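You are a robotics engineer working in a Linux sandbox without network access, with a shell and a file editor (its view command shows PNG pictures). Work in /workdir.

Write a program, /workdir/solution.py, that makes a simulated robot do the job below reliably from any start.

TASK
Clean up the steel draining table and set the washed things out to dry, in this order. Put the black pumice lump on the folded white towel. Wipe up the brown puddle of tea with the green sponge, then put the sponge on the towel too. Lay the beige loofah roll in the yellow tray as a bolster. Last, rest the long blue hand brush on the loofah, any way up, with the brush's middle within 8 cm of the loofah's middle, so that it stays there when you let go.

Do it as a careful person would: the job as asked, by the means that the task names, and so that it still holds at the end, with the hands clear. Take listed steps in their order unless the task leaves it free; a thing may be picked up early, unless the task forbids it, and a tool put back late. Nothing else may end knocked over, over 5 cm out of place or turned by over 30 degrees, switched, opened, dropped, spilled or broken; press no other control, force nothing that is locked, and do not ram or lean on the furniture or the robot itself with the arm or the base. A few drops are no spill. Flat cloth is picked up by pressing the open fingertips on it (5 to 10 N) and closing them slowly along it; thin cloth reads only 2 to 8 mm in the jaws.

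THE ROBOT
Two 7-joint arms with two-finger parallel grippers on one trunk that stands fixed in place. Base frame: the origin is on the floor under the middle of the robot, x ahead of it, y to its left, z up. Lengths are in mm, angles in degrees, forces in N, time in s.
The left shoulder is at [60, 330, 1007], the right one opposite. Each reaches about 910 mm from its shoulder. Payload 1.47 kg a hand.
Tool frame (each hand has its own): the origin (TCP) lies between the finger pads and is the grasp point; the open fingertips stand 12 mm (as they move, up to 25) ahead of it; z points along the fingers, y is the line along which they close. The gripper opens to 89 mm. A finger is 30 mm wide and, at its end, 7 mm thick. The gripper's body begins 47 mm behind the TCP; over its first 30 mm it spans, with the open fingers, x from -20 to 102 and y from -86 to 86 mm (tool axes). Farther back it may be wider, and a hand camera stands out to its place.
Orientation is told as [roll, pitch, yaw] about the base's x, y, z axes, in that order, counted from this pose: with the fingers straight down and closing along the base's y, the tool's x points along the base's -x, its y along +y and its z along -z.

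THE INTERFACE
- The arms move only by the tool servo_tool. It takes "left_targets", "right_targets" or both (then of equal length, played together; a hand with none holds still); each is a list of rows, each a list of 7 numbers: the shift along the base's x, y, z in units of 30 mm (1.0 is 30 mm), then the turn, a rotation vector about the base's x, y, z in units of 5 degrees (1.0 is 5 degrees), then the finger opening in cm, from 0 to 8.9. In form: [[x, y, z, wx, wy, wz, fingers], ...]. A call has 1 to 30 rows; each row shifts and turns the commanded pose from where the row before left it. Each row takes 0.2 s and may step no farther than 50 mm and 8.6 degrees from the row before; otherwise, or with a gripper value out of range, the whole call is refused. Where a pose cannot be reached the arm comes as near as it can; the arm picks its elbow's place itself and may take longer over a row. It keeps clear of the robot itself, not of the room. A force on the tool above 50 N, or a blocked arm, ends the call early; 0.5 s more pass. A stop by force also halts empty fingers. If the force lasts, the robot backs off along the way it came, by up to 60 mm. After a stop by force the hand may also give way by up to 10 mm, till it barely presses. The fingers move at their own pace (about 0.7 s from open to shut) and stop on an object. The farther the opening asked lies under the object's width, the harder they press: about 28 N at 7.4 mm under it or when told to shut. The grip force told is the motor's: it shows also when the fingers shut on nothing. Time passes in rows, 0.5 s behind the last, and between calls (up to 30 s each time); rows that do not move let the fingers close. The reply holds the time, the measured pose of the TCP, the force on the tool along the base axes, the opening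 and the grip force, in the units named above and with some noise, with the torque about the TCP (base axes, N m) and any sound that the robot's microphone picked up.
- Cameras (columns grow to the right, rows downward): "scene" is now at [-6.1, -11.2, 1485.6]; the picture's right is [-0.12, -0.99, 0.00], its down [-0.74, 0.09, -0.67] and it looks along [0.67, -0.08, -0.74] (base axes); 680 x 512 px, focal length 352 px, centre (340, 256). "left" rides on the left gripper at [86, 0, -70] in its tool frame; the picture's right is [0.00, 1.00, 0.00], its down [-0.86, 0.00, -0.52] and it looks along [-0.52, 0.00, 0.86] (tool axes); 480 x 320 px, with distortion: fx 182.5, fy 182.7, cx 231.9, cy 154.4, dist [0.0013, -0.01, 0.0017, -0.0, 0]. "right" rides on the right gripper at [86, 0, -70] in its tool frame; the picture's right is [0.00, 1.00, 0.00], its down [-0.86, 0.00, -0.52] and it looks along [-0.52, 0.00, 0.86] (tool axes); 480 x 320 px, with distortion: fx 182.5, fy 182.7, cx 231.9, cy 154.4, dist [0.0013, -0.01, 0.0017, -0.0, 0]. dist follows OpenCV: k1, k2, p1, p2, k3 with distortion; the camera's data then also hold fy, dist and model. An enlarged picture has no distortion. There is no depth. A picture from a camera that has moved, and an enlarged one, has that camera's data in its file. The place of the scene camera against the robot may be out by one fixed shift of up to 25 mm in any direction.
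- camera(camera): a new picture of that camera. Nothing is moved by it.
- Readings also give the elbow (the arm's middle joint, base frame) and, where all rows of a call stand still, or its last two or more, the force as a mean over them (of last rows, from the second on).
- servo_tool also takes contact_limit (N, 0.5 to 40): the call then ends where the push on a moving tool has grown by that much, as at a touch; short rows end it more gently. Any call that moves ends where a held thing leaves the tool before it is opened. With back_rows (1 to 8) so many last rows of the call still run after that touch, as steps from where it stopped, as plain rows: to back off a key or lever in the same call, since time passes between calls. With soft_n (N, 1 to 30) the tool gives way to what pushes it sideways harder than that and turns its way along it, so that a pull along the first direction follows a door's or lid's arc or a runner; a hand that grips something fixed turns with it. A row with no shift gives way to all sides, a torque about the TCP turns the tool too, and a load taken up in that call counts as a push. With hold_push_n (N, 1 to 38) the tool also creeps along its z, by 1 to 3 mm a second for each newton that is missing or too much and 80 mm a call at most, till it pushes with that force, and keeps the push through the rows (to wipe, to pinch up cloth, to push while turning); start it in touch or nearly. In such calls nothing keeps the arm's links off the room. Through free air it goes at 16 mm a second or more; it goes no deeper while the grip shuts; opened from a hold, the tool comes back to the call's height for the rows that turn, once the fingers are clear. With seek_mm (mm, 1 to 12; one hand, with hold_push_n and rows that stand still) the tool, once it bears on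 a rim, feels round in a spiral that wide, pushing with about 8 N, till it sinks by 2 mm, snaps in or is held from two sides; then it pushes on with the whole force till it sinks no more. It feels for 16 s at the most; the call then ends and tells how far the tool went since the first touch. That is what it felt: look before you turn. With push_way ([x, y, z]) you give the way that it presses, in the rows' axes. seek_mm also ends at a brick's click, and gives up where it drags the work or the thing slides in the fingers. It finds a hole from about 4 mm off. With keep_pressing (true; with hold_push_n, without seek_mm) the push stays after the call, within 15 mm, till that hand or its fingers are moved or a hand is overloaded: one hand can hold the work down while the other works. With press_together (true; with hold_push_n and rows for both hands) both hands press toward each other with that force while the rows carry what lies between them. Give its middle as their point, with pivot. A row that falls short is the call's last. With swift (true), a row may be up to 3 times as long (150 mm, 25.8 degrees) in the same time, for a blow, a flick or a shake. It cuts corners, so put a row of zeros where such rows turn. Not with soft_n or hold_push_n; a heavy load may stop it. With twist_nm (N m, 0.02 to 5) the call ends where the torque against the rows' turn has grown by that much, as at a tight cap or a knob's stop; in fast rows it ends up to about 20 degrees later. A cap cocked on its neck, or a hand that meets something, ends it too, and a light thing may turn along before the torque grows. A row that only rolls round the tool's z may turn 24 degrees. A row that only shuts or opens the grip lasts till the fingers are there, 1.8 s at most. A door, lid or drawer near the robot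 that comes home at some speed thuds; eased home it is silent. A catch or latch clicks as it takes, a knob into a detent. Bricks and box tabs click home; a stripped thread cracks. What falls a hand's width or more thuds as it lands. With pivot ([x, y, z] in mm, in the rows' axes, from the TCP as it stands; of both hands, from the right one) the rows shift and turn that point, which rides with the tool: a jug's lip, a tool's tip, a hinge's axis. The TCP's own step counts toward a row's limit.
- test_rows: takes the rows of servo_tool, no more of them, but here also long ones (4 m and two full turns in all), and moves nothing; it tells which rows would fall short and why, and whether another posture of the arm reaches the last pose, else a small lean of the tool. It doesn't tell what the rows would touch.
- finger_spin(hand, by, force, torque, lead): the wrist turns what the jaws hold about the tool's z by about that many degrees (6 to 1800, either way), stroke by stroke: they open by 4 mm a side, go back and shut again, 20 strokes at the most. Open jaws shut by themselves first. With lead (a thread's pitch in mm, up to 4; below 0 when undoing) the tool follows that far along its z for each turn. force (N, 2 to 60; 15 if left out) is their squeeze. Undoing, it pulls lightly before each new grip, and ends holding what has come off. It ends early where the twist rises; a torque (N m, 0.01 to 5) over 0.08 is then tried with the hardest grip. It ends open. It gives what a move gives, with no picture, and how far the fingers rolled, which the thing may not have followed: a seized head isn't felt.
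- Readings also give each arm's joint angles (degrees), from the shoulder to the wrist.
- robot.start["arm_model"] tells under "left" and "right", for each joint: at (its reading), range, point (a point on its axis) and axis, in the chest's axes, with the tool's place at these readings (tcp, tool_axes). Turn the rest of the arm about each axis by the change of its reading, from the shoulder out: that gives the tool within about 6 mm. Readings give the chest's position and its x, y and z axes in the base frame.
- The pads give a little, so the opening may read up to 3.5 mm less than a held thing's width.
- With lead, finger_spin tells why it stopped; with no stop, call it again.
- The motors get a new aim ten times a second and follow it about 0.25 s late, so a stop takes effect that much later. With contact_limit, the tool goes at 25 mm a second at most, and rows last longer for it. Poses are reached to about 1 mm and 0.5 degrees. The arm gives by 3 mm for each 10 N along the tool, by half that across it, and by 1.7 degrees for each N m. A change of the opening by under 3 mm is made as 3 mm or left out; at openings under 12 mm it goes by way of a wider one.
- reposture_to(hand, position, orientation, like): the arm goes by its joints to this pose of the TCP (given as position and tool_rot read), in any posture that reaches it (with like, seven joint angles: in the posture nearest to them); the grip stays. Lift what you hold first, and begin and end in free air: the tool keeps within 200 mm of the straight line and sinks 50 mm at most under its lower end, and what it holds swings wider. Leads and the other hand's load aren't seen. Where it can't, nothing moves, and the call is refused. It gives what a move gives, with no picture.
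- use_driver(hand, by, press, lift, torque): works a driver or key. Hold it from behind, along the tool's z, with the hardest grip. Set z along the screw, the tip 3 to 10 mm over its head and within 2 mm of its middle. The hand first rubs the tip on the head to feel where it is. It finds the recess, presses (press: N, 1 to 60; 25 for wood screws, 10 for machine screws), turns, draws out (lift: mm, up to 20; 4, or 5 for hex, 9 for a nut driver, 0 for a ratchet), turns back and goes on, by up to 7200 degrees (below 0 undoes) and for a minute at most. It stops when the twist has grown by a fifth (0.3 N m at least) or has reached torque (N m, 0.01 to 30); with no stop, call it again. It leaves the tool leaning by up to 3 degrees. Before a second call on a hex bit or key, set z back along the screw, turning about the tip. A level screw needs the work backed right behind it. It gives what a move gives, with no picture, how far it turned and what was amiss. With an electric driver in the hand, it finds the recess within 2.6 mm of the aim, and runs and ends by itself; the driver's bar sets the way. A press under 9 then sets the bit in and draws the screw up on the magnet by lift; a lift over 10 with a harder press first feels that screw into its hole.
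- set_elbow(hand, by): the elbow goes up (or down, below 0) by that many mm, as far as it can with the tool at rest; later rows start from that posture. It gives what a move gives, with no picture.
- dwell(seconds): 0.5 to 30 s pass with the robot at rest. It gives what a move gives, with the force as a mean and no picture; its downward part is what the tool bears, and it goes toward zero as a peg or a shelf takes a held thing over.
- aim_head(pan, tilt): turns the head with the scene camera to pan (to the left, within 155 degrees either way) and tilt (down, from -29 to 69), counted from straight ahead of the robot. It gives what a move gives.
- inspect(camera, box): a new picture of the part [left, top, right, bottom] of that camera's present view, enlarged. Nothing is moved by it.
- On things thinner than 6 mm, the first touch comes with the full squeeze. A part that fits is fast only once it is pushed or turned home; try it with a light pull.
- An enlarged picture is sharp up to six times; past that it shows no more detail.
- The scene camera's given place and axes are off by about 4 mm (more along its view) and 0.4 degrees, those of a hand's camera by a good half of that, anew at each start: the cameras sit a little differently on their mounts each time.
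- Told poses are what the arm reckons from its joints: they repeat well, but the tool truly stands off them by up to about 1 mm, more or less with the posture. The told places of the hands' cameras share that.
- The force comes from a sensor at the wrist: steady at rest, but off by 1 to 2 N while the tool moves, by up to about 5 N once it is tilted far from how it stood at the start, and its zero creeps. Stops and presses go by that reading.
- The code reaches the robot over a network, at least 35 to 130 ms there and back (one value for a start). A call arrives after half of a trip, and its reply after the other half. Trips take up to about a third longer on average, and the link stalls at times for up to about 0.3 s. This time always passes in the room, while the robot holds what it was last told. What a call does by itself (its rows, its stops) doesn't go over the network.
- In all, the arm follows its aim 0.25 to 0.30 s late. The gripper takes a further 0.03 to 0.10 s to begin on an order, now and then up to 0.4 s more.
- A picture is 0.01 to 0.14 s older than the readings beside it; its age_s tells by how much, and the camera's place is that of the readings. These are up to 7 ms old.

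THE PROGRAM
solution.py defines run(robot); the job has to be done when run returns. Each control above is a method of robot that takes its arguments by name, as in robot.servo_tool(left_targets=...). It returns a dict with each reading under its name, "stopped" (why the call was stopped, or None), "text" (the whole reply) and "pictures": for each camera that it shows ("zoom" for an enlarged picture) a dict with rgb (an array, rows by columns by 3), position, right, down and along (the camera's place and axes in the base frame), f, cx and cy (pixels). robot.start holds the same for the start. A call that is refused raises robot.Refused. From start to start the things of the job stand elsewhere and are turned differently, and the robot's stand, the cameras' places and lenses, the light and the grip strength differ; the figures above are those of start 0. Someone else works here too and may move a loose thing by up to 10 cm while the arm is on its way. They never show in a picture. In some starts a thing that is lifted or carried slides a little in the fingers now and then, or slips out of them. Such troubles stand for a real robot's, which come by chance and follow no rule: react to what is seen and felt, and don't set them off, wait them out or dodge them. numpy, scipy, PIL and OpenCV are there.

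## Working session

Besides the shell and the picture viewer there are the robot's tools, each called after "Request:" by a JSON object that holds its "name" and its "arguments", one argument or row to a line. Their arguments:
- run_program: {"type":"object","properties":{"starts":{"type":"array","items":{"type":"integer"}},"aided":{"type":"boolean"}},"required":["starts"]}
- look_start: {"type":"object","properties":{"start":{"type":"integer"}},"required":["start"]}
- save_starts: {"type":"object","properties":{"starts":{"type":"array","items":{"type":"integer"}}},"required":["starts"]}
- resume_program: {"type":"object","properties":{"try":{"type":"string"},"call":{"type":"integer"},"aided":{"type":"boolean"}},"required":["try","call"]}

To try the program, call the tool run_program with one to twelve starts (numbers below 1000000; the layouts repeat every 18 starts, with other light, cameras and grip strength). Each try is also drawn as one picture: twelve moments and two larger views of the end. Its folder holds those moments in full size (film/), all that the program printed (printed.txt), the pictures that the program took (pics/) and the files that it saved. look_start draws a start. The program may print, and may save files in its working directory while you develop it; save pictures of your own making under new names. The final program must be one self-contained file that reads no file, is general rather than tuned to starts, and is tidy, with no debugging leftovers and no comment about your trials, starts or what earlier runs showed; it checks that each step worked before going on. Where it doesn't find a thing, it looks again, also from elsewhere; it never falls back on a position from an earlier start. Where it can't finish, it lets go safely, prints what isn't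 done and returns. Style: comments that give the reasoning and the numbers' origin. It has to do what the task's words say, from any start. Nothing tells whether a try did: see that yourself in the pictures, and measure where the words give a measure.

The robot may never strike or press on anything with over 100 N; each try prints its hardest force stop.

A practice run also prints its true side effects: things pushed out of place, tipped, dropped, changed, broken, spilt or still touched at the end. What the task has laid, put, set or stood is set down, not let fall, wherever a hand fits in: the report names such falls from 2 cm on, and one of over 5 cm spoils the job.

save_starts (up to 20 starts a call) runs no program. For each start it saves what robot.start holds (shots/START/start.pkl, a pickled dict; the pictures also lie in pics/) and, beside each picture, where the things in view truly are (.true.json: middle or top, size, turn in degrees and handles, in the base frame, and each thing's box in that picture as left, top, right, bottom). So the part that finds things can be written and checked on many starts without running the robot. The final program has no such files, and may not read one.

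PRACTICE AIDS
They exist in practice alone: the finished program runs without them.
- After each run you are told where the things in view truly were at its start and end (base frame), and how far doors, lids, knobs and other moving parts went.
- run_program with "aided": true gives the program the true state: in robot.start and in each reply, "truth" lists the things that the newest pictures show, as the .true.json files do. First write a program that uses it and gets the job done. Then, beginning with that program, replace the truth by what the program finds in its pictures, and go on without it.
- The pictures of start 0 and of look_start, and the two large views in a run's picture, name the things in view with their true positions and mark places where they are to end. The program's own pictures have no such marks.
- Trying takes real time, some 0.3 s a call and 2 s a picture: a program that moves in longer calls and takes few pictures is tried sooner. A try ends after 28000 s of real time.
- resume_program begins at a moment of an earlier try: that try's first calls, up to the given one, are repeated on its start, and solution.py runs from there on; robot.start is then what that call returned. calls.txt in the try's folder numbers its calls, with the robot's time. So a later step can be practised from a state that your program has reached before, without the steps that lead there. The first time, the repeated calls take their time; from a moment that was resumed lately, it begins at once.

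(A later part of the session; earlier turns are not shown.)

```bash
cd /workdir && cat src/h_job.py; cat dev/z_dev.py; cat build.sh
```

```text
# ---------------------------------------------------------------------------------------------------
# The job
# ---------------------------------------------------------------------------------------------------

class Failure(Exception):
    """The job cannot be finished."""


def looking(position, heading, tilt=0.0):
    """A tool pose with the camera on the side of the heading and the fingers tilted that way."""
    return frame(position, heading + 180, tilt) @ FLIP


def resting_pose(hand, table_yaw):
    """Beside the table's front corner, where the arm hides nothing from the head."""
    side = 1 if hand == "left" else -1
    return frame(SHOULDER[hand], table_yaw) @ looking((280, side * 120, 90), side * 20)


class Worker:
    """Looks at things, carries them about and keeps track of what is where."""

    def __init__(self, robot):
        self.body = Body(robot)
        self.world = self.overview = None
        self.held = self.hold = None     # the name of the thing in hand, and how it is held
        self.refused = []                # hands and poses that did not work

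    # ----- Looking -----

    def survey(self):
        """Find the table and what is on it, and correct the head's camera by those of the hands."""
        body = self.body
        pan, tilt = body.state["head pan, tilt"]
        body.swing({hand: body.line(hand, resting_pose(hand, 0)) for hand in HANDS})
        for turn in (0, -35, 35, -70, 70):
            if turn:
                body.state = body.robot.aim_head(pan=pan + turn, tilt=tilt)
            self.overview = body.view("scene")
            table, score = find_table(self.overview)
            if score > 0.9:      # four plain edges score 1.2 or more, four hidden ones 0.7
                break
        else:
            raise Failure("the table was not found")
        if abs(bearing(table[:3, 0])) > 10:
            body.swing({hand: body.line(hand, resting_pose(hand, bearing(table[:3, 0]))) for hand in HANDS})
            self.overview = body.view("scene")
            table, _ = find_table(self.overview)

        self.world = World(table)
        head = self.view("scene")
        self.world.update([head])
        self.travel({"left": self.viewpoint("left", 170), "right": self.viewpoint("right", -190)})
        views = [self.view(hand) for hand in HANDS]
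        pairs = []
        for view, name in product(views, {"sponge", "cup", "tray", "loofah", "brush"} & set(self.world.poses)):
            seen = Fitter(name, [view], self.world.poses).refine(self.world.poses[name], step=16)
            if seen.fit > 0.6 and seen.seen > 0.7:
                pairs.append((self.world.poses[name][:3, 3], seen.pose[:3, 3]))
        if len(pairs) >= 3:
            middle = head.project(table[None, :3, 3])
            body.head_shift = camera_shift(head.position, pairs)
            head.position += body.head_shift
            self.world = World(frame(head.unproject(middle, TOP)[0], bearing(table[:3, 0])))
        for view in (head, *views):
            view.set_table(self.world.table)
        self.world.update([head, *views])
        self.rest(*HANDS)

    def viewpoint(self, hand, y, x=-50):
        """A pose from which a hand's camera sees a third of the table, 300 mm from the shelf's front."""
        return into_reach(hand, self.world.table @ looking((x, y, 240), 0, 15), 320, 620)

    def view(self, camera, around=None):
        """The head's picture is enlarged to the table and what stands on it, or to some points."""
        box = None
        if camera == "scene":
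            if around is None:
                around = carried(self.world.table, np.r_[ROOM[0].skin * (1.1, 1.15, 0), [(200, 0, 190)]])
            pixels = self.overview.project(around)
            box = np.clip([pixels.min(0), pixels.max(0)], 0, self.overview.size).astype(int).ravel().tolist()
        view = self.body.view(camera, box)
        view.set_table(self.world.table)
        return view

    def look(self, *hands):
        """Bring the world up to date. A hand that leans far over sees the blue walls, not the table."""
        views = [self.view("scene")] + [self.view(hand) for hand in hands if lean(self.body.tool(hand)) < 60]
        if self.held:
            self.track_held(views)
            for view in views:
                view.hide(skins(SHAPES[self.held].solid, self.world.poses[self.held]))
        self.world.update(views, self.held)
        return views

    def track_held(self, views):
        """A thing can slide between the pads only in their plane: two shifts and a turn."""
        tool = self.body.tool(self.hold.hand)
        pose = tool @ inverse(self.hold.grip.tool)
        if self.held in ("loofah", "brush"):
            fitter = Fitter(self.held, views, {})
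            seen = fitter.refine(pose, ("x", "z", "pitch"), tool[:3, :3], step=4)
            if seen.fit > max(0.5, fitter.judge(pose).fit + 0.1) and seen.seen > 0.5:
                pose = seen.pose
        self.world.poses[self.held] = pose
        self.hold = Hold(self.hold.hand, self.hold.grip._replace(tool=inverse(pose) @ tool))

    def find(self, *names):
        """Make sure that the things are in sight, looking from elsewhere if need be."""
        missing = set(names) - self.world.fresh - {self.held}
        if missing and not self.held:
            self.rest(*HANDS)
            self.look()
            for hand, y, x in (("left", 60, -80), ("right", -200, -50), ("left", 270, -50), ("right", -20, 20)):
                missing -= self.world.fresh
                if missing:
                    self.rest(other(hand))
                    self.travel({hand: self.viewpoint(hand, y, x)})
                    self.look(hand)
            missing -= self.world.fresh
            if missing:
                raise Failure(f"the {' and the '.join(sorted(missing))} cannot be found")

    # ----- Moving -----

    def planner(self, name):
        return Planner(self.world, name, self.refused)

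    def check(self, stopped=None):
        """After any move: whether the thing is still in hand, and whether the move came to its end."""
        if self.held and not self.body.gripping(self.hold.hand):
            name, hand = self.held, self.hold.hand
            self.held = self.hold = None
            self.world.lose(name)
            self.body.fingers(hand, OPEN)
            raise Mishap(f"the {name} slipped out of the {hand} hand")
        if stopped:
            raise Mishap(stopped)

    def travel(self, goals):
        """Take hands to poses in free air, round whatever is in the way."""
        body, paths = self.body, {}
        for hand, goal in goals.items():
            balls = hand_balls(round(max(body.opening[hand], body.width(hand))))
            solids = [(body.tool(other(hand)), box) for box in hand_boxes(body.width(other(hand)))]
            if self.held:
                pose = body.tool(self.hold.hand) @ inverse(self.hold.grip.tool)
                if hand == self.hold.hand:
                    balls = np.r_[balls, placed(inverse(self.hold.grip.tool), thing_balls(self.held))]
                else:
                    solids += [(pose, box) for box in SHAPES[self.held].solid]
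            paths[hand] = self.planner(self.held).path(hand, body.tool(hand), goal, body.twist(hand), balls, solids)
            if paths[hand] is None:
                self.refused.append((hand, goal))
                raise Mishap(f"the {hand} hand has no clear path")
        self.check(body.swing(paths))
        for hand, goal in goals.items():
            # Rows count from the pose last asked for, which a load may have kept the hand from.
            if 2 < apart(body.tool(hand), goal)[0] < 25:
                self.check(body.slide(hand, goal))
            if np.greater(apart(body.tool(hand), goal), (8, 4)).any():
                self.refused.append((hand, goal))
                raise Mishap(f"the {hand} arm fell short")

    def rest(self, *hands):
        goals = {hand: resting_pose(hand, bearing(self.world.table[:3, 0])) for hand in hands}
        goals = {hand: goal for hand, goal in goals.items() if apart(self.body.tool(hand), goal)[0] > 40}
        if goals:
            self.travel(goals)

    def draw_back(self, hand):
        self.body.slide(hand, into_reach(hand, backed(self.body.tool(hand), STAND_OFF), 260, 645), step=15)

    def close_on(self, hold, tool):
        """Bring open fingers round a thing, feeling for anything in their way, and shut them."""
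        body, (hand, grip) = self.body, hold
        body.slide(hand, backed(tool, 55))
        stopped = body.slide(hand, tool, step=6, contact_limit=6)
        if apart(body.tool(hand), tool)[0] > 6:
            problem = stopped or "the arm fell short"
        else:
            opening = body.opening[hand]
            body.fingers(hand, grip.squeeze)
            # The pads give by up to 3.5 mm; the pumice is uneven, and the sponge gives all the way.
            if body.gripping(hand) and body.width(hand) < grip.width + 8:
                return
            problem = f"the {hand} hand closed to {body.width(hand):.0f} mm"
            body.fingers(hand, opening)
        self.draw_back(hand)
        raise Mishap(problem)

    def take(self, name, hold):
        """Pick a thing up, unless it turns out to have moved: that calls for a new plan."""
        body, (hand, grip), planned = self.body, hold, self.world.poses[name]
        self.rest(other(hand))
        body.opening[hand] = OPEN
        self.travel({hand: into_reach(hand, backed(planned @ grip.tool, STAND_OFF + 10))})
        close_up = self.look(hand)[1]
        seen = Fitter(name, [close_up], self.world.poses).refine(self.world.poses[name])
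        if seen.fit > 0.6 and seen.seen > 0.6:
            self.world.poses[name] = seen.pose
        elif name not in self.world.fresh:
            raise Mishap(f"the {name} is not where it was")
        pose = self.world.poses[name]
        cost, opening = self.planner(name).taking(hold)
        if cost == NEVER or np.greater(apart(pose, planned), (20, 25)).any():
            return
        body.fingers(hand, opening)
        self.close_on(hold, pose @ grip.tool)
        self.held, self.hold = name, hold
        self.check(body.slide(hand, into_reach(hand, shifted(body.tool(hand), 50 * UP), 260, 645), step=12))

    def hand_over(self, meeting, taker):
        body, giver = self.body, self.hold.hand
        self.rest(taker.hand)
        self.travel({giver: meeting @ self.hold.grip.tool})
        body.opening[taker.hand] = min(taker.grip.width + 33, OPEN)
        self.travel({taker.hand: backed(meeting @ taker.grip.tool, STAND_OFF)})
        self.look()
        if Planner.sharing(self.hold.grip, taker.grip) == NEVER:     # it has slid: plan again
            return
        self.close_on(taker, self.world.poses[self.held] @ taker.grip.tool)
        body.fingers(giver, min(self.hold.grip.width + 33, OPEN))
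        self.hold = taker
        self.draw_back(giver)
        self.check()
        self.rest(giver)

    def touch_down(self, tool):
        """Lower what is in hand until something bears it. The wrist's reading wavers by up to 2 N in motion."""
        body, hand = self.body, self.hold.hand
        stopped = body.slide(hand, shifted(tool, 14 * UP), step=5, contact_limit=4)
        if not stopped:
            stopped = body.slide(hand, shifted(tool, -16 * UP), step=2, contact_limit=2.5)
        self.check()
        gap = body.tool(hand)[2, 3] - tool[2, 3]
        if not stopped or gap > 18:
            self.check(body.slide(hand, into_reach(hand, shifted(tool, HOVER * UP))))
            raise Mishap(f"the {self.held} met {'something too high' if stopped else 'nothing'} on its way down")

    def let_go(self):
        name, (hand, grip) = self.held, self.hold
        self.world.poses[name] = self.body.tool(hand) @ inverse(grip.tool)
        if name == "brush": self.view(hand)
        self.body.fingers(hand, release_opening(grip))
        if name == "brush": self.body.wait(1); self.view(hand); self.view("scene")
        self.held = self.hold = None
        self.draw_back(hand)
        self.look(hand)

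    def put(self, goal):
        """Set the thing down at a goal, unless what it is to lie on turns out to have moved."""
        hand = self.hold.hand
        bearers = {name: pose for name, pose in self.world.poses.items() if name != self.held
                   and name in ("towel", "tray", "loofah") and self.world.over(name, goal.pose[:3, 3])}
        self.rest(other(hand))
        self.travel({hand: into_reach(hand, shifted(goal.pose @ self.hold.grip.tool, HOVER * UP))})
        self.look(hand)
        for name, pose in list(bearers.items())[-1:]:
            if np.greater(apart(pose, self.world.poses[name]), (20, 15)).any():
                return
            goal = goal._replace(pose=self.world.poses[name] @ inverse(pose) @ goal.pose)
        if self.planner(self.held).leaving(self.hold, goal) == NEVER:
            return
        tool = goal.pose @ self.hold.grip.tool
        self.check(self.body.slide(hand, shifted(tool, 42 * UP)))
        self.touch_down(tool)
        self.let_go()

    def advance(self, name, goals, via=None):
        """Take the next step of the best route that brings a thing to one of its goals."""
        route = self.planner(name).route(goals, self.hold, via)
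        if route.cost == NEVER:
            self.refused.clear()
            raise Mishap(f"no way was found to move the {name}")
        if not self.held:
            self.take(name, route.first)
        elif route.meeting is not None:
            self.hand_over(route.meeting, route.last)
        else:
            self.put(route.goal)


class Job(Worker):
    """The steps in their order, each with the test of whether it is done."""

    def __init__(self, robot):
        super().__init__(robot)
        self.wiped = False
        self.steps = [
            ("put the pumice on the towel", lambda: self.lies_on("pumice", "towel"), lambda: self.to_towel("pumice")),
            ("wipe up the tea", lambda: self.wiped, self.wipe),
            ("put the sponge on the towel", lambda: self.lies_on("sponge", "towel"), lambda: self.to_towel("sponge")),
            ("lay the loofah in the tray", lambda: self.lies_on("loofah", "tray"), self.to_tray),
            ("rest the brush on the loofah", self.brush_rests, self.to_loofah)]

    def lies_on(self, name, bearer):
        if self.held == name or name not in self.world.poses:
            return False
        return self.world.over(bearer, self.world.poses[name][:3, 3], 20)

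    def brush_rests(self):
        if self.held or "brush" not in self.world.poses:
            return False
        return apart(self.world.poses["brush"], self.world.poses["loofah"])[0] < 78

    def to_towel(self, name):
        self.find(name, "towel")
        self.advance(name, on_towel(self.world, name))

    def to_tray(self):
        self.find("loofah", "tray")
        self.advance("loofah", in_tray(self.world))

    def to_loofah(self):
        self.find("brush", "loofah")
        self.advance("brush", on_loofah(self.world.poses["loofah"]))

    def find_tea(self):
        patches, _ = self.world.tea(self.view("scene"))
        if patches and len(patches[0]) > 100:
            self.world.wet = patches[0]

    def wipe(self):
        body, world = self.body, self.world
        if not self.held:
            self.find("sponge", "towel")
            via = [frame(world.wet.mean(0), yaw) @ world.stance_of("sponge") for yaw in range(0, 360, 30)]
            return self.advance("sponge", on_towel(world, "sponge"), via)
        hand, grip = self.hold
        self.rest(other(hand))
        for lane in self.planner("sponge").strokes(self.hold, world.wet):
            tools = [pose @ grip.tool for pose in lane]
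            self.travel({hand: shifted(tools[0], 35 * UP)})
            self.touch_down(tools[0])
            self.check(body.follow({hand: tools + tools[-2::-1]}, hold_push_n=6, push_way=[0, 0, -1]))
            self.check(body.slide(hand, shifted(body.tool(hand), 40 * UP), step=15))
        side = 1 if hand == "left" else -1
        self.travel({hand: into_reach(hand, shifted(body.tool(hand), 200 * side * world.table[:3, 1] + 90 * UP))})
        self.look()
        patches, bare = world.tea(self.view("scene", world.wet.mean(0) + 110 * DIRECTIONS * (1, 1, 0)))
        left = [patch for patch in patches if world.near_tea(patch, 10)]
        if left:
            world.wet = np.vstack(left)
        else:
            world.wet, self.wiped = world.wet[:0], True

    def undone(self):
        return [step for step in self.steps if self.world is None or not step[1]()]

    def work(self):
        self.survey()
        self.look()
        self.find_tea()
        for _ in range(26):
            try:
                if not self.undone():
                    self.rest(*HANDS)
                    self.look()
                    if not self.undone():
                        return
                self.undone()[0][2]()
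            except Mishap as mishap:
                print(f"Trying again: {mishap}.")
                self.look(*[hand for hand in HANDS if self.world.on_table(self.body.tool(hand)[:3, 3], -50)])
        raise Failure("too many tries")


def run(robot):
    job = Job(robot)
    try:
        job.work()
        print("All done.")
    except (Failure, Mishap) as failure:
        print(f"Stopped: {failure}. Not done: {'; '.join(step[0] for step in job.undone())}.")


# ======================= development wrapper (not part of the final program) =======================
import pickle, time, traceback, functools
_KEY={'pumice l':'pumice','folded h':'towel','sponge':'sponge','loofah':'loofah','hand bru':'brush','dosing c':'cup','laundry ':'soap'}
def _things(truths):
    T={}
    for t in truths:
        n=t['name']
        if n.startswith('pocket finds tray'):
            c=list(t.get('top',t.get('centre'))); c[2]=880; T['tray']=(c,t['yaw'],0)
        elif n=='sensor soap dispenser': T['dispenser']=(t['centre'],t['yaw']+90,0)
        elif n=='sponge' and 'corners' in t:
            C=np.array(t['corners']); e=max([C[1]-C[0],C[2]-C[1]],key=np.linalg.norm); T['sponge']=(t['centre'],bearing(e),0)
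        elif n[:8] in _KEY: T[_KEY[n[:8]]]=(t['centre'],t.get('yaw',0),t.get('tilt',0))
    return T
class _Rec:
    def __init__(self,robot):
        self._r=robot; self.start=robot.start; self.Refused=robot.Refused; self.log=[]; self.truth={}; self.t=0; self.pics=0; self.lines=[]; self.looks=[]
    def __getattr__(self,n):
        def f(**kw):
            r=getattr(self._r,n)(**kw)
            k=dict(r); k['pictures']={c:{a:b for a,b in p.items() if a!='rgb'} for c,p in r.get('pictures',{}).items()}
            self.log.append((n,kw,k)); self.t=r.get('time_s',self.t)
            if r.get('pictures'): self.pics+=1; self.truth.update(_things(r.get('truth',[])))
            if r.get('stopped') and 'as much as was asked' not in r['stopped']: _p('  STOP',r['stopped'][:200])
            return r
        return f
_R=[None]
def _p(*a): _R[0].lines.append(' '.join(['[%3d %5.1f]'%(len(_R[0].log),_R[0].t),*map(str,a)]))
_print=print
def print(*a,**k): _print(*a,**k); _p('**',*a)
def _d(T): return '(%.0f,%.0f,%.0f)'%tuple(T[:3,3])
def _wrap(cls,name,before=None,after=None):
    f=getattr(cls,name)
    @functools.wraps(f)
    def g(self,*a,**k):
        if before: before(self,*a,**k)
        r=f(self,*a,**k)
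        if after: after(self,r,*a,**k)
        return r
    setattr(cls,name,g)
def _upd(w,r,views,held=None):
    out=[]; T=_R[0].truth; last=getattr(w,'_last',{})
    for n in SHAPES:
        if n not in w.poses: out.append(n[:3]+'--'); continue
        P=w.poses[n]; tag=n[:3]+('' if n in w.fresh else '#' if n==held else '?')
        if n in T:
            d=P[:3,3]-T[n][0]; dy=wrap(bearing(P[:3,0])-T[n][1],SHAPES[n].period) if n not in('cup','pumice') else 0
            big=np.abs(d).max()>5 or abs(dy)>4 or n==held
            out.append(tag+('(%.0f,%.0f,%.0f|%.0f)'%(*d,dy) if big else ''))
            if n in last and np.abs(np.subtract(last[n],T[n][0])).max()>4 and n!=held: out[-1]+='->%s'%(np.round(T[n][0]).astype(int).tolist())
        else:
            mv=n not in last or np.abs(last[n]-P[:3,3]).max()>6
            out.append(tag+(_d(P)+'%.0f'%bearing(P[:3,0]) if mv else ''))
    w._last={n:(np.array(T[n][0]) if n in T else w.poses[n][:3,3].copy()) for n in w.poses}
    _p('  see',len(views),' '.join(out))
_wrap(World,'update',after=_upd)
def _h(h,P):
    T=P@h.grip.tool; return '%s[x%.0f w%.0f lean%.0f st%.0f tw%.0f]'%(h.hand[0].upper(),h.grip.tool[0,3],h.grip.width,np.degrees(np.arccos(-T[2,2])),*reach_of(h.hand,T))
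_wrap(Planner,'route',after=lambda s,r,*a,**k:_p('route',s.name,'%.1f'%r.cost,*([] if r.first is None else [_h(r.first,s.world.poses[s.name]),'' if r.meeting is None else 'meet'+_d(r.meeting)+'%.0f'%bearing(r.meeting[:3,0]),_h(r.last,r.goal.pose),_d(r.goal.pose)])))
_wrap(Body,'fingers',after=lambda s,r,h,o:_p('  fingers',h,'%.0f -> %.1f, %.1f N'%(o,s.width(h),s.state[h+'_grasp_force']),_d(s.tool(h))))
_wrap(Worker,'touch_down',after=lambda s,r,tool:_p('  touch gap %.1f'%(s.body.tool(s.hold.hand)[2,3]-tool[2,3])))
_wrap(World,'tea',after=lambda s,r,v:_p('  tea',[(len(p),*local(s.table,p.mean(0))[:2].round().astype(int).tolist()) for p in r[0]]))
def _lookb(s,*hands):
    _R[0].looks.append(dict(pic=_R[0].pics,call=len(_R[0].log),state={k:v for k,v in s.body.state.items() if k not in('pictures','truth')},shift=s.body.head_shift.copy(),table=s.world.table,poses=dict(s.world.poses),held=s.held,hold=s.hold and (s.hold.hand,tuple(s.hold.grip))))
def _looka(s,r,*hands): _R[0].looks[-1].update(n=len(r),after=dict(s.world.poses),truth=dict(_R[0].truth))
_wrap(Worker,'look',_lookb,_looka)
_run=run
def run(robot):
    _R[0]=rec=_Rec(robot); t=time.process_time()
    try: _run(rec)
    except Exception: print(traceback.format_exc())
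    finally:
        print('cpu %.0f s, sim %.0f s, %d calls'%(time.process_time()-t,rec.t,len(rec.log)))
        if 'replay' not in vars(robot):
            open('trace.txt','w').write('\n'.join(rec.lines)+'\n')
            st=dict(robot.start); st['pictures']={}
            pickle.dump(dict(start=st,log=rec.log,looks=rec.looks),open('rec.pkl','wb'))
#!/bin/sh
cd /workdir
if [ "$1" = final ]; then cat src/*.py > solution.py; else cat src/*.py dev/z_dev.py > solution.py; fi
python3 -m py_compile solution.py && wc -l solution.py; rm -rf __pycache__
```

```bash
cd /workdir && ls runs | tail -8; ls runs/035_start5; cat runs/035_start5/trace.txt | cut -c1-260
```

```text
031_start31
031_start46
032_start13
033_start13
034_start13
035_start0
035_start13
035_start5
calls.txt
film
film.png
pics
printed.txt
rec.pkl
solution.py
trace.txt
[  4   7.9]   see 1 spo(12,0,0|-1) cup(13,1,-0|0) bru(9,-1,0|-0) tra(9,-1,0|-1) soa-- dis(867,279,938)1 tow loo(17,0,-0|0) pum
[  7  13.6]   see 3 spo cup bru tra soa-- dis tow(-5,2,0|-3) loo pum
[  9  19.6]   see 1 spo cup bru tra soa-- dis tow loo pum(-8,4,1|0)
[ 10  19.6]   tea [(1042, -194, 49), (223, -271, 241), (725, 254, 21)]
[ 10  19.6] route pumice 5.4 R[x-3 w52 lean32 st579 tw45]  R[x-3 w52 lean32 st413 tw-10] (654,-249,929)
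[ 14  27.3]   see 2 spo cup bru? tra soa-- dis tow loo pum
[ 15  29.5]   fingers right 70 -> 69.9, 0.1 N (547,177,973)
[ 18  36.0]   fingers right 25 -> 46.4, 27.9 N (561,227,898)
[ 19  37.5]   STOP stopped in row 5 (right hand): the held thing left the tool; the commanded pose is now the measured one
[ 20  39.0]   fingers right 89 -> 88.9, 0.1 N (560,226,915)
[ 20  39.0] ** Trying again: the pumice slipped out of the right hand.
[ 22  39.0]   see 2 spo cup bru? tra? soa-- dis tow? loo pum->[551, 251, 874]
[ 25  46.5]   see 1 spo cup bru tra soa-- dis tow loo(6,1,-0|-0) pum(-5,-3,1|0)
[ 25  46.5] route pumice 4.9 R[x-3 w52 lean32 st556 tw2]  R[x-3 w52 lean32 st413 tw-10] (654,-249,929)
[ 29  54.6]   see 2 spo cup bru? tra soa-- dis tow? loo pum
[ 32  62.6]   see 1 spo cup bru tra soa-- dis tow loo(5,2,-0|0) pum
[ 32  62.6] route pumice 5.9 R[x3 w52 lean32 st592 tw49]  R[x3 w52 lean32 st413 tw-10] (654,-249,929)
[ 36  70.7]   see 2 spo cup bru? tra soa-- dis tow? loo pum
[ 37  73.5]   fingers right 86 -> 85.9, 0.0 N (549,192,972)
[ 40  79.8]   fingers right 25 -> 46.0, 27.9 N (550,248,899)
[ 41  81.2]   STOP stopped in row 5 (right hand): the held thing left the tool; the commanded pose is now the measured one
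[ 42  82.7]   fingers right 89 -> 88.5, 0.1 N (550,247,920)
[ 42  82.7] ** Trying again: the pumice slipped out of the right hand.
[ 44  82.7]   see 2 spo cup->[565, 314, 888] bru? tra? soa-- dis tow? loo pum->[550, 270, 874]
[ 47  90.5]   see 1 spo cup bru tra soa-- dis tow loo(5,1,-0|0) pum(-16,-8,1|0)
[ 47  90.5] route pumice 5.1 R[x3 w52 lean32 st567 tw-25]  R[x3 w52 lean32 st413 tw-10] (654,-249,929)
[ 51  98.9]   see 2 spo cup bru? tra? soa-- dis tow? loo(5,1,-0|0) pum
[ 55 107.5]   see 1 spo cup bru tra soa-- dis tow loo pum(-12,-6,1|0)
[ 55 107.5] route pumice 5.1 R[x3 w52 lean32 st565 tw-13]  R[x3 w52 lean32 st413 tw-10] (654,-249,929)
[ 60 117.1]   see 2 spo(-15,8,17|-3) cup bru? tra? soa-- dis tow? loo pum
[ 63 124.2]   see 1 spo(-13,6,17|-0) cup bru tra soa-- dis tow loo pum(-13,-6,1|0)
[ 63 124.2] route pumice 5.1 R[x3 w52 lean32 st567 tw-18]  R[x3 w52 lean32 st413 tw-10] (654,-249,929)
[ 68 132.8]   see 2 spo cup bru? tra? soa-- dis tow? loo pum
[ 71 139.9]   see 1 spo cup bru tra soa-- dis tow loo pum(-17,-9,1|0)
[ 71 139.9] route pumice 5.3 R[x-3 w52 lean32 st577 tw39]  R[x-3 w52 lean32 st413 tw-10] (654,-249,929)
[ 75 147.4]   see 2 spo cup bru? tra? soa-- dis tow? loo pum
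[ 76 149.6]   fingers right 86 -> 88.5, 0.0 N (524,202,974)
[ 79 155.9]   fingers right 25 -> 43.3, 28.2 N (547,267,901)
[ 80 157.4]   STOP stopped in row 5 (right hand): the held thing left the tool; the commanded pose is now the measured one
[ 81 158.9]   fingers right 89 -> 88.9, 0.1 N (546,266,917)
[ 81 158.9] ** Trying again: the pumice slipped out of the right hand.
[ 83 158.9]   see 2 spo? cup->[577, 330, 888] bru? tra? soa-- dis tow? loo pum->[552, 289, 874]
[ 86 167.1]   see 1 spo cup bru tra soa-- dis tow(-5,3,0|-3) loo pum(-17,-6,1|0)
[ 86 167.1] route pumice 4.1 R[x-6 w50 lean42 st566 tw42]  R[x-6 w50 lean42 st384 tw-26] (654,-249,929)
[ 91 175.5]   see 2 spo cup bru? tra? soa-- dis tow?(-5,3,0|-3) loo pum
[ 92 177.7]   fingers right 84 -> 84.0, 0.0 N (522,208,964)
[ 95 183.8]   fingers right 25 -> 51.7, 28.4 N (552,281,890)
[ 96 185.9] route pumice 0.0 R[x-6 w50 lean42 st594 tw51]  R[x-6 w50 lean42 st384 tw-26] (654,-249,929)
[101 193.3]   see 2 spo cup->[574, 335, 888] bru tra soa(5,3,0|-8) dis tow loo(6,1,-0|0) pum#(-2,-3,2|0)
[104 200.6]   touch gap 2.5
[105 201.8]   fingers right 70 -> 69.9, 0.1 N (647,-246,945)
[108 204.3]   see 2 spo cup bru tra soa(5,4,0|-8) dis tow loo pum->[657, -245, 929]
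[108 204.3] route sponge 0.1 R[x0 w66 lean0 st455 tw38]  R[x0 w66 lean0 st466 tw5] (558,-244,930)
[112 211.9]   see 2 spo cup bru? tra soa?(5,4,0|-8) dis tow(-2,-5,0|-11) loo pum(-5,19,3|0)
[113 214.0]   fingers right 89 -> 88.9, 0.0 N (502,-67,987)
[116 220.1]   fingers right 42 -> 45.2, 9.4 N (501,-69,890)
[121 231.7]   touch gap 5.0
[126 243.7]   touch gap 4.8
[130 253.0]   see 1 spo#(0,0,6|0) cup bru tra soa?(5,4,0|-8) dis tow loo pum?(-5,19,3|0)
[131 253.0]   tea [(80, -272, 88)]
[131 253.0] route sponge 0.0 R[x0 w66 lean0 st467 tw-18]  R[x0 w66 lean0 st468 tw5] (561,-244,930)
[134 255.5]   see 2 spo#(1,1,6|0) cup bru tra soa?(5,4,0|-8) dis tow loo pum(-3,-7,3|0)
[137 261.7]   touch gap 6.0
[138 263.1]   fingers right 86 -> 86.3, 0.1 N (562,-243,947)
[141 265.6]   see 2 spo(2,2,5|-1)->[562, -244, 931] cup bru tra soa?(5,4,0|-8) dis tow loo pum
[141 265.6] route loofah 1.0 L[x6 w61 lean32 st468 tw12]  L[x6 w61 lean32 st533 tw26] (732,69,894)
[147 276.4]   see 2 spo(-3,6,5|-1) cup(5,3,-0|0) bru tra soa?(5,4,0|-8) dis? tow loo pum
[148 278.4]   fingers left 89 -> 88.9, 0.0 N (656,231,984)
[151 284.6]   fingers left 52 -> 61.2, 22.6 N (707,230,900)
[152 286.7] route loofah 0.1 L[x6 w61 lean32 st465 tw12]  L[x6 w61 lean32 st537 tw27] (736,70,894)
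[155 289.1]   see 2 spo(-3,6,5|-0) cup(5,2,-0|0) bru(3,7,0|-1) tra soa(5,3,0|10) dis? tow loo#(2,0,1|-0) pum(-5,5,3|0)
[158 296.6]   touch gap 0.2
[159 297.9]   fingers left 81 -> 80.9, 0.0 N (732,70,904)
[162 300.5]   see 2 spo(-3,6,5|-0) cup bru(4,7,0|-1) tra soa(5,3,0|10) dis? tow loo->[735, 70, 895] pum(-5,5,3|0)
[162 300.5] route brush 6.6 R[x34 w36 lean42 st558 tw-15] meet(679,62,1025)180 L[x73 w36 lean22 st557 tw24] (775,71,949)
[169 313.8]   see 2 spo(-3,6,5|-0) cup bru tra soa dis tow loo pum(14,-2,0|0)
[170 316.8]   fingers right 70 -> 70.3, 0.1 N (734,-107,992)
[173 322.9]   fingers right 20 -> 36.1, 28.5 N (802,-104,919)
[174 325.0] route brush 4.1 R[x34 w36 lean42 st557 tw-13] meet(679,62,1025)180 L[x73 w36 lean22 st556 tw24] (774,71,949)
[185 340.3]   see 1 spo?(-6,4,5|0) cup bru#(3,-3,-1|8) tra? soa? dis tow?(-7,3,0|-3) loo? pum?(10,-4,0|0)
[188 347.5] ** Trying again: stopped in row 11 (left hand): the force on the tool changed by as much as was asked; the commanded pose now lies on the row's line, as far along as the tool got.
[189 347.5]   see 1 spo?(-8,6,4|0) cup bru#(4,-3,-1|8) tra? soa? dis tow?(-9,3,0|-3) loo? pum?(8,-2,-1|0)
[189 347.5] route brush 4.1 R[x34 w36 lean90 st437 tw-5] meet(679,62,1025)180 L[x73 w36 lean22 st556 tw24] (774,71,949)
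[200 363.2]   see 1 spo?(-8,6,4|0) cup bru#(3,-3,-1|8) tra? soa? dis tow?(-8,2,0|-3) loo? pum?(8,-3,-1|0)
[203 371.2] ** Trying again: stopped in row 11 (left hand): the force on the tool changed by as much as was asked; the commanded pose now lies on the row's line, as far along as the tool got.
[204 371.2]   see 1 spo?(-9,5,5|-0) cup bru#(4,-3,-1|8) tra? soa? dis tow?(-10,3,0|-3) loo? pum?(7,-3,0|0)
[204 371.2] route brush 4.1 R[x34 w36 lean90 st437 tw-5] meet(679,62,1025)180 L[x73 w36 lean22 st556 tw24] (774,71,949)
[215 385.7]   see 1 spo?(-8,5,4|-0) cup bru#(4,-3,-1|8) tra? soa? dis tow?(-9,2,0|-3) loo? pum?(7,-4,-1|0)
[218 393.1] ** Trying again: stopped in row 11 (left hand): the force on the tool changed by as much as was asked; the commanded pose now lies on the row's line, as far along as the tool got.
[219 393.1]   see 1 spo?(-10,5,5|-0) cup? bru#(3,-4,-1|8) tra? soa? dis tow?(-10,3,0|-3) loo? pum?(6,-4,0|0)
[219 393.1] route brush 4.1 R[x34 w36 lean91 st437 tw-5] meet(679,62,1025)180 L[x73 w36 lean22 st556 tw24] (774,71,949)
[230 407.9]   see 1 spo?(-13,12,5|-2)->[572, -250, 931] cup bru#(11,4,-1|-0) tra? soa? dis tow?(-14,9,0|-4)->[622, -255, 887] loo? pum?->[670, -248, 929]
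[233 414.7]   fingers left 20 -> 36.1, 28.0 N (616,87,1025)
[234 416.1]   fingers right 69 -> 68.4, 0.1 N (645,42,1024)
[238 424.7] route brush 0.2 L[x73 w36 lean90 st425 tw2]  L[x73 w36 lean22 st556 tw24] (774,71,949)
[243 431.7]   see 2 spo(-2,7,5|2) cup bru#(11,1,6|-0) tra soa(23,4,0|2) dis? tow loo(30,2,-0|1) pum
[243 431.7] route brush 0.7 L[x73 w36 lean22 st575 tw23]  L[x73 w36 lean22 st581 tw24] (803,73,949)
[246 434.7]   see 2 spo(-2,7,5|2) cup bru#(11,1,7|0) tra soa?(23,4,0|2) dis? tow loo(30,2,-0|1) pum
[249 441.8]   touch gap 7.8
[251 443.1]   fingers left 56 -> 55.5, 0.0 N (730,72,963)
[257 448.2]   see 2 spo cup bru?(12,-0,7|-0)->[792, 73, 951] tra soa?(23,4,0|2) dis? tow loo?(28,2,-0|1) pum
[260 456.0]   see 1 spo cup bru?(12,-0,7|-0) tra soa?(23,4,0|2) dis tow loo?(28,2,-0|1) pum
[260 456.0] ** All done.
[260 456.0] ** cpu 47 s, sim 456 s, 260 calls
```

```bash
cd /workdir && ls runs/035_start5/pics | head -60 | tr '\n' ' '; echo; cat runs/035_start5/printed.txt; python3 dev/show.py runs/035_start5 14 20; cat mont.py; cat dev/show.py
```

```text
000_left.json 000_left.png 000_right.json 000_right.png 000_scene.json 000_scene.png 004_scene.json 004_scene.png 005_zoom.json 005_zoom.png 008_left.json 008_left.png 009_right.json 009_right.png 012_zoom.json 012_zoom.png 013_zoom.json 013_zoom.png 017_zoom.json 017_zoom.png 018_right.json 018_right.png 026_zoom.json 026_zoom.png 027_right.json 027_right.png 031_zoom.json 031_zoom.png 035_zoom.json 035_zoom.png 036_right.json 036_right.png 040_zoom.json 040_zoom.png 044_zoom.json 044_zoom.png 045_right.json 045_right.png 054_zoom.json 054_zoom.png 055_right.json 055_right.png 059_zoom.json 059_zoom.png 063_zoom.json 063_zoom.png 064_right.json 064_right.png 069_zoom.json 069_zoom.png 074_zoom.json 074_zoom.png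 075_right.json 075_right.png 079_zoom.json 079_zoom.png 084_zoom.json 084_zoom.png 085_right.json 085_right.png 
Trying again: the pumice slipped out of the right hand.
Trying again: the pumice slipped out of the right hand.
Trying again: the pumice slipped out of the right hand.
Trying again: stopped in row 11 (left hand): the force on the tool changed by as much as was asked; the commanded pose now lies on the row's line, as far along as the tool got.
Trying again: stopped in row 11 (left hand): the force on the tool changed by as much as was asked; the commanded pose now lies on the row's line, as far along as the tool got.
Trying again: stopped in row 11 (left hand): the force on the tool changed by as much as was asked; the commanded pose now lies on the row's line, as far along as the tool got.
All done.
cpu 47 s, sim 456 s, 260 calls
import sys
from PIL import Image, ImageDraw
def mont(files,out,cols=3,w=None,label=True):
    ims=[Image.open(f).convert('RGB') for f in files]
    W=w or max(i.width for i in ims)
    ims=[i.resize((W,int(i.height*W/i.width)),Image.LANCZOS) if i.width!=W else i for i in ims]
    H=max(i.height for i in ims)
    rows=(len(ims)+cols-1)//cols
    M=Image.new('RGB',(W*cols,H*rows))
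    for k,i in enumerate(ims):
        if label: ImageDraw.Draw(i).text((3,3),'/'.join(files[k].split('/')[-3:]).replace('/pics','').replace('.png',''),fill=(255,255,0))
        M.paste(i,((k%cols)*W,(k//cols)*H))
    M.save(out)
if __name__=='__main__':
    mont(sys.argv[4:],sys.argv[1],int(sys.argv[2]),int(sys.argv[3]) or None)
import pickle,sys,numpy as np
R=pickle.load(open(f'/workdir/runs/{sys.argv[1]}/rec.pkl','rb'))
a,b=int(sys.argv[2]),int(sys.argv[3])
for i,(n,kw,r) in enumerate(R['log'],1):
    if not a<=i<=b: continue
    hs=[h for h in('left','right') if h+'_targets' in kw] or (['left','right'] if n=='dwell' else [])
    o={k:v for k,v in kw.items() if 'targets' not in k}
    print(i,n,o,r.get('time_s',''),(r['stopped'] or '')[:70])
    for h in hs:
        if h+'_position' in r: print('    ',h,len(kw.get(h+'_targets',[])),r[h+'_position'],r[h+'_tool_rot'],'F',r[h+'_wrist_force'],'M',r[h+'_moment'],r[h+'_opening'],r[h+'_grasp_force'],*(('q',r[h+'_joint angles'],r[h+'_elbow']) if len(sys.argv)>4 else ()))Traceback (most recent call last):
  File "/workdir/dev/show.py", line 2, in <module>
    R=pickle.load(open(f'/workdir/runs/{sys.argv[1]}/rec.pkl','rb'))
                  ~~~~^^^^^^^^^^^^^^^^^^^^^^^^^^^^^^^^^^^^^^^^^^^^^
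FileNotFoundError: [Errno 2] No such file or directory: '/workdir/runs/runs/035_start5/rec.pkl'
```

View /workdir/runs/035_start5/film.png

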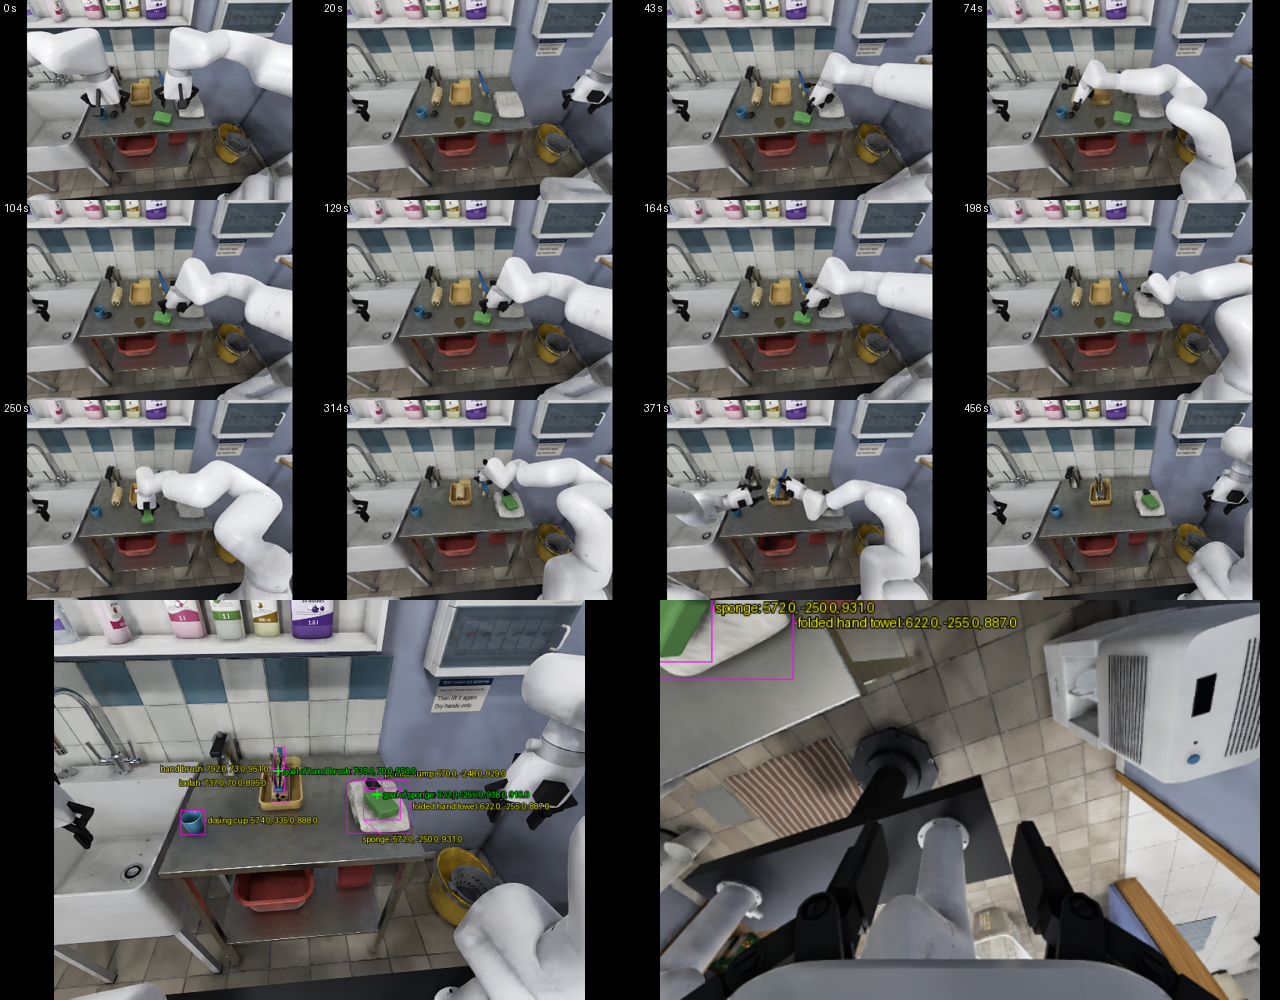

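```bash
cd /workdir && python3 dev/show.py 035_start5 14 20; python3 dev/show.py 035_start5 36 42;  python3 dev/show.py 035_start5 75 81; python3 dev/show.py 035_start5 91 96; R=runs/035_start5/pics; python3 mont.py v/a.png 3 480 $R/018_right.png $R/027_right.png $R/036_right.png $R/045_right.png $R/055_right.png $R/064_right.png $R/075_right.png $R/085_right.png $R/031_zoom.png; cat runs/035_start13/trace.txt | cut -c1-200 | head -40
```

```text
14 camera {'camera': 'right'}  
15 servo_tool {} 29.5 
     right 2 [547.1, 176.7, 973.1] [-0.1, 31.9, -94.5] F [-0.4, 0.6, 0.4] M [-0.11, -0.06, -0.03] 69.9 0.1
16 servo_tool {} 31.5 
     right 7 [563.8, 197.6, 935.5] [0.1, 32.0, -79.1] F [-0.3, 0.5, 0.8] M [-0.13, -0.06, -0.01] 69.9 0.1
17 servo_tool {'contact_limit': 6} 34.6 
     right 13 [559.6, 226.1, 888.1] [-0.1, 31.9, -79.7] F [-0.5, 0.7, 0.7] M [-0.14, -0.08, -0.03] 69.9 0.1
18 servo_tool {} 36.0 
     right 2 [560.9, 227.0, 898.5] [0.2, 32.4, -79.6] F [-0.7, -0.5, 10.1] M [-0.12, 0.16, 0.01] 46.4 27.9
19 servo_tool {} 37.5 stopped in row 5 (right hand): the held thing left the tool; the comma
     right 8 [559.4, 225.9, 915.7] [-0.1, 31.9, -79.8] F [-0.6, 0.5, 0.2] M [-0.09, -0.09, -0.03] 25.1 0.0
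20 servo_tool {} 39.0 
     right 2 [559.5, 226.1, 915.4] [0.0, 31.9, -79.7] F [-0.4, 0.6, 0.6] M [-0.13, -0.07, -0.02] 88.9 0.1
36 camera {'camera': 'right'}  
37 servo_tool {} 73.5 
     right 2 [549.3, 192.5, 972.1] [0.4, 32.1, -89.1] F [-0.2, 0.8, 0.7] M [-0.16, -0.03, -0.02] 85.9 0.0
38 servo_tool {} 75.3 
     right 6 [543.8, 218.0, 934.4] [-0.1, 31.6, -100.5] F [-0.3, 0.7, 0.7] M [-0.15, -0.03, -0.03] 85.9 0.1
39 servo_tool {'contact_limit': 6} 78.5 
     right 13 [549.5, 247.0, 889.6] [-0.2, 32.1, -100.5] F [-0.4, 0.6, 0.5] M [-0.12, -0.04, -0.04] 85.9 0.0
40 servo_tool {} 79.8 
     right 2 [550.0, 248.4, 899.4] [-0.3, 32.8, -100.5] F [-1.6, -0.5, 10.5] M [-0.06, 0.19, 0.0] 46.0 27.9
41 servo_tool {} 81.2 stopped in row 5 (right hand): the held thing left the tool; the comma
     right 8 [550.4, 247.0, 920.7] [0.0, 32.3, -100.4] F [-0.5, 0.9, 1.3] M [-0.2, -0.06, -0.05] 24.7 0.0
42 servo_tool {} 82.7 
     right 2 [550.1, 247.1, 920.4] [-0.2, 32.2, -100.5] F [-0.6, 0.7, 0.7] M [-0.15, -0.07, -0.05] 88.5 0.1
75 camera {'camera': 'right'}  
76 servo_tool {} 149.6 
     right 2 [523.8, 202.5, 974.1] [-0.4, 31.7, -98.5] F [-0.4, 0.7, 0.4] M [-0.12, -0.04, -0.03] 88.5 0.0
77 servo_tool {} 151.3 
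     right 6 [538.1, 238.4, 934.6] [0.0, 32.0, -110.4] F [-0.6, 0.8, 0.5] M [-0.15, -0.06, -0.06] 85.5 0.1
78 servo_tool {'contact_limit': 6} 154.5 
     right 13 [546.2, 265.6, 888.7] [0.0, 32.0, -110.3] F [-0.5, 0.8, 0.4] M [-0.13, -0.04, -0.04] 85.5 0.0
79 servo_tool {} 155.9 
     right 2 [546.8, 267.4, 900.8] [-0.1, 33.0, -110.7] F [-1.7, -0.5, 11.1] M [0.01, 0.16, -0.02] 43.3 28.2
80 servo_tool {} 157.4 stopped in row 5 (right hand): the held thing left the tool; the comma
     right 8 [546.2, 265.6, 917.3] [0.0, 31.9, -110.6] F [-0.5, 0.6, 0.2] M [-0.11, -0.04, -0.05] 25.1 0.1
81 servo_tool {} 158.9 
     right 2 [546.4, 265.6, 917.4] [0.0, 32.0, -110.6] F [-0.8, 0.8, 0.3] M [-0.12, -0.09, -0.07] 88.9 0.1
91 camera {'camera': 'right'}  
92 servo_tool {} 177.7 
     right 2 [522.2, 208.0, 964.1] [0.1, 41.8, -98.9] F [-0.5, 0.9, 0.6] M [-0.17, -0.03, -0.06] 84.0 0.0
93 servo_tool {} 179.2 
     right 5 [551.7, 244.4, 929.2] [-0.1, 42.0, -91.9] F [-0.9, 0.9, 0.6] M [-0.17, -0.09, -0.08] 84.0 0.0
94 servo_tool {'contact_limit': 6} 182.4 
     right 13 [551.9, 281.0, 889.3] [0.0, 42.0, -91.4] F [-0.5, 1.1, 0.7] M [-0.18, -0.06, -0.05] 84.0 0.0
95 servo_tool {} 183.8 
     right 2 [552.0, 281.0, 889.5] [0.1, 42.1, -91.3] F [-0.5, 1.0, 1.0] M [-0.2, -0.06, -0.04] 51.7 28.4
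96 servo_tool {} 185.9 
     right 8 [551.1, 281.1, 939.0] [0.1, 42.0, -91.3] F [-0.4, 1.0, 0.3] M [-0.15, -0.04, -0.04] 51.7 27.9
[  4   8.1]   see 1 spo(7,13,0|-1) cup(5,13,-0|0) bru(5,13,0|0) tra(3,13,0|2) soa(852,54,878)93 dis(818,294,938)1 tow(-0,12,0|-2) loo(8,14,-0|2) pum(1,7,1|0)
[  7  13.9]   see 3 spo cup bru tra soa dis tow(-8,2,0|-1) loo pum
[  9  20.3]   see 1 spo cup bru tra(-5,2,0|1) soa dis tow(-8,2,0|-1) loo pum(-7,-2,1|0)
[ 10  20.3]   tea [(1031, -196, 44)]
[ 10  20.3] route pumice 4.5 R[x-2 w52 lean22 st563 tw-13]  R[x-2 w52 lean22 st413 tw-10] (610,-249,929)
[ 14  28.5]   see 2 spo cup bru? tra?(-5,2,0|1) soa? dis tow?(-8,2,0|-1) loo? pum
[ 15  31.4]   fingers right 65 -> 64.8, 0.1 N (409,256,980)
[ 18  38.2]   fingers right 25 -> 39.2, 28.2 N (444,288,902)
[ 19  39.5]   STOP stopped in row 4 (right hand): the held thing left the tool; the commanded pose is now the measured one
[ 20  41.1]   fingers right 89 -> 88.8, 0.0 N (443,285,909)
[ 20  41.1] ** Trying again: the pumice slipped out of the right hand.
[ 22  41.1]   see 2 spo? cup bru? tra?(-5,2,0|1) soa? dis tow?(-8,2,0|-1) loo? pum->[455, 306, 874]
[ 24  48.6]   see 1 spo cup bru tra(-5,2,0|2) soa dis tow(-8,2,0|-1) loo pum(-7,-3,1|0)
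[ 24  48.6] route pumice 3.9 R[x-5 w50 lean32 st553 tw-27]  R[x-5 w50 lean32 st386 tw33] (610,-249,929)
[ 29  57.5]   see 2 spo? cup bru? tra?(-5,2,0|2) soa? dis tow?(-8,2,0|-1) loo? pum
[ 32  65.0]   see 1 spo cup bru tra(-5,2,0|2) soa dis tow(-8,2,0|-1) loo pum(-6,0,1|0)
[ 32  65.0] route pumice 5.6 R[x-3 w52 lean32 st583 tw-51]  R[x-3 w52 lean32 st383 tw-29] (610,-249,929)
[ 37  74.4]   see 2 spo? cup bru? tra?(-5,2,0|2) soa? dis tow?(-8,2,0|-1) loo? pum
[ 38  76.1]   fingers right 86 -> 85.6, 0.0 N (390,290,974)
[ 41  83.2]   fingers right 25 -> 50.8, 27.6 N (449,303,892)
[ 42  85.4] route pumice 0.0 R[x-3 w52 lean32 st565 tw-34]  R[x-3 w52 lean32 st383 tw-29] (610,-249,929)
[ 43  88.8]   STOP stopped in row 12 (right hand): the held thing left the tool; the commanded pose is now the measured one
[ 44  90.3]   fingers right 89 -> 88.8, 0.0 N (521,52,1002)
[ 44  90.3] ** Trying again: the pumice slipped out of the right hand.
[ 46  90.3]   see 2 spo cup bru? tra soa? dis tow(-8,2,0|-1) loo pum->[527, 72, 874]
[ 46  90.3] route pumice 0.2 R[x0 w42 lean0 st555 tw51]  R[x0 w42 lean0 st426 tw5] (514,-247,929)
[ 50  98.9]   see 2 spo cup bru tra soa? dis tow(-7,-2,0|3) loo pum
[ 51 102.2]   fingers right 66 -> 66.0, 0.0 N (526,74,985)
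[ 54 108.8]   fingers right 25 -> 41.2, 27.4 N (528,78,886)
[ 55 111.1] route pumice 0.0 R[x0 w42 lean0 st560 tw34]  R[x0 w42 lean0 st425 tw6] (515,-254,929)
[ 58 114.6]   see 2 spo cup bru tra(-7,2,0|1) soa dis tow(-8,2,0|-1) loo pum#(7,1,2|0)
[ 61 121.6]   touch gap 2.4
[ 62 122.9]   fingers right 62 -> 62.4, 0.0 N (514,-247,942)
[ 65 125.6]   see 2 spo cup bru tra soa dis tow(-8,2,0|-1) loo pum(9,1,2|0)->[507, -248, 929]
[ 65 125.6] route sponge 0.1 R[x0 w66 lean0 st457 tw38]  R[x0 w66 lean0 st513 tw-8] (610,-249,930)
[ 68 130.2]   see 2 spo cup bru? tra(-7,3,0|1) soa dis tow(-7,0,0|-5) loo pum
[ 69 132.7]   fingers right 89 -> 88.8, 0.0 N (502,-66,987)
[ 72 139.1]   fingers right 42 -> 44.0, 9.2 N (502,-65,891)
[ 76 150.1]   touch gap 7.5
[ 81 162.2]   touch gap 7.2
```

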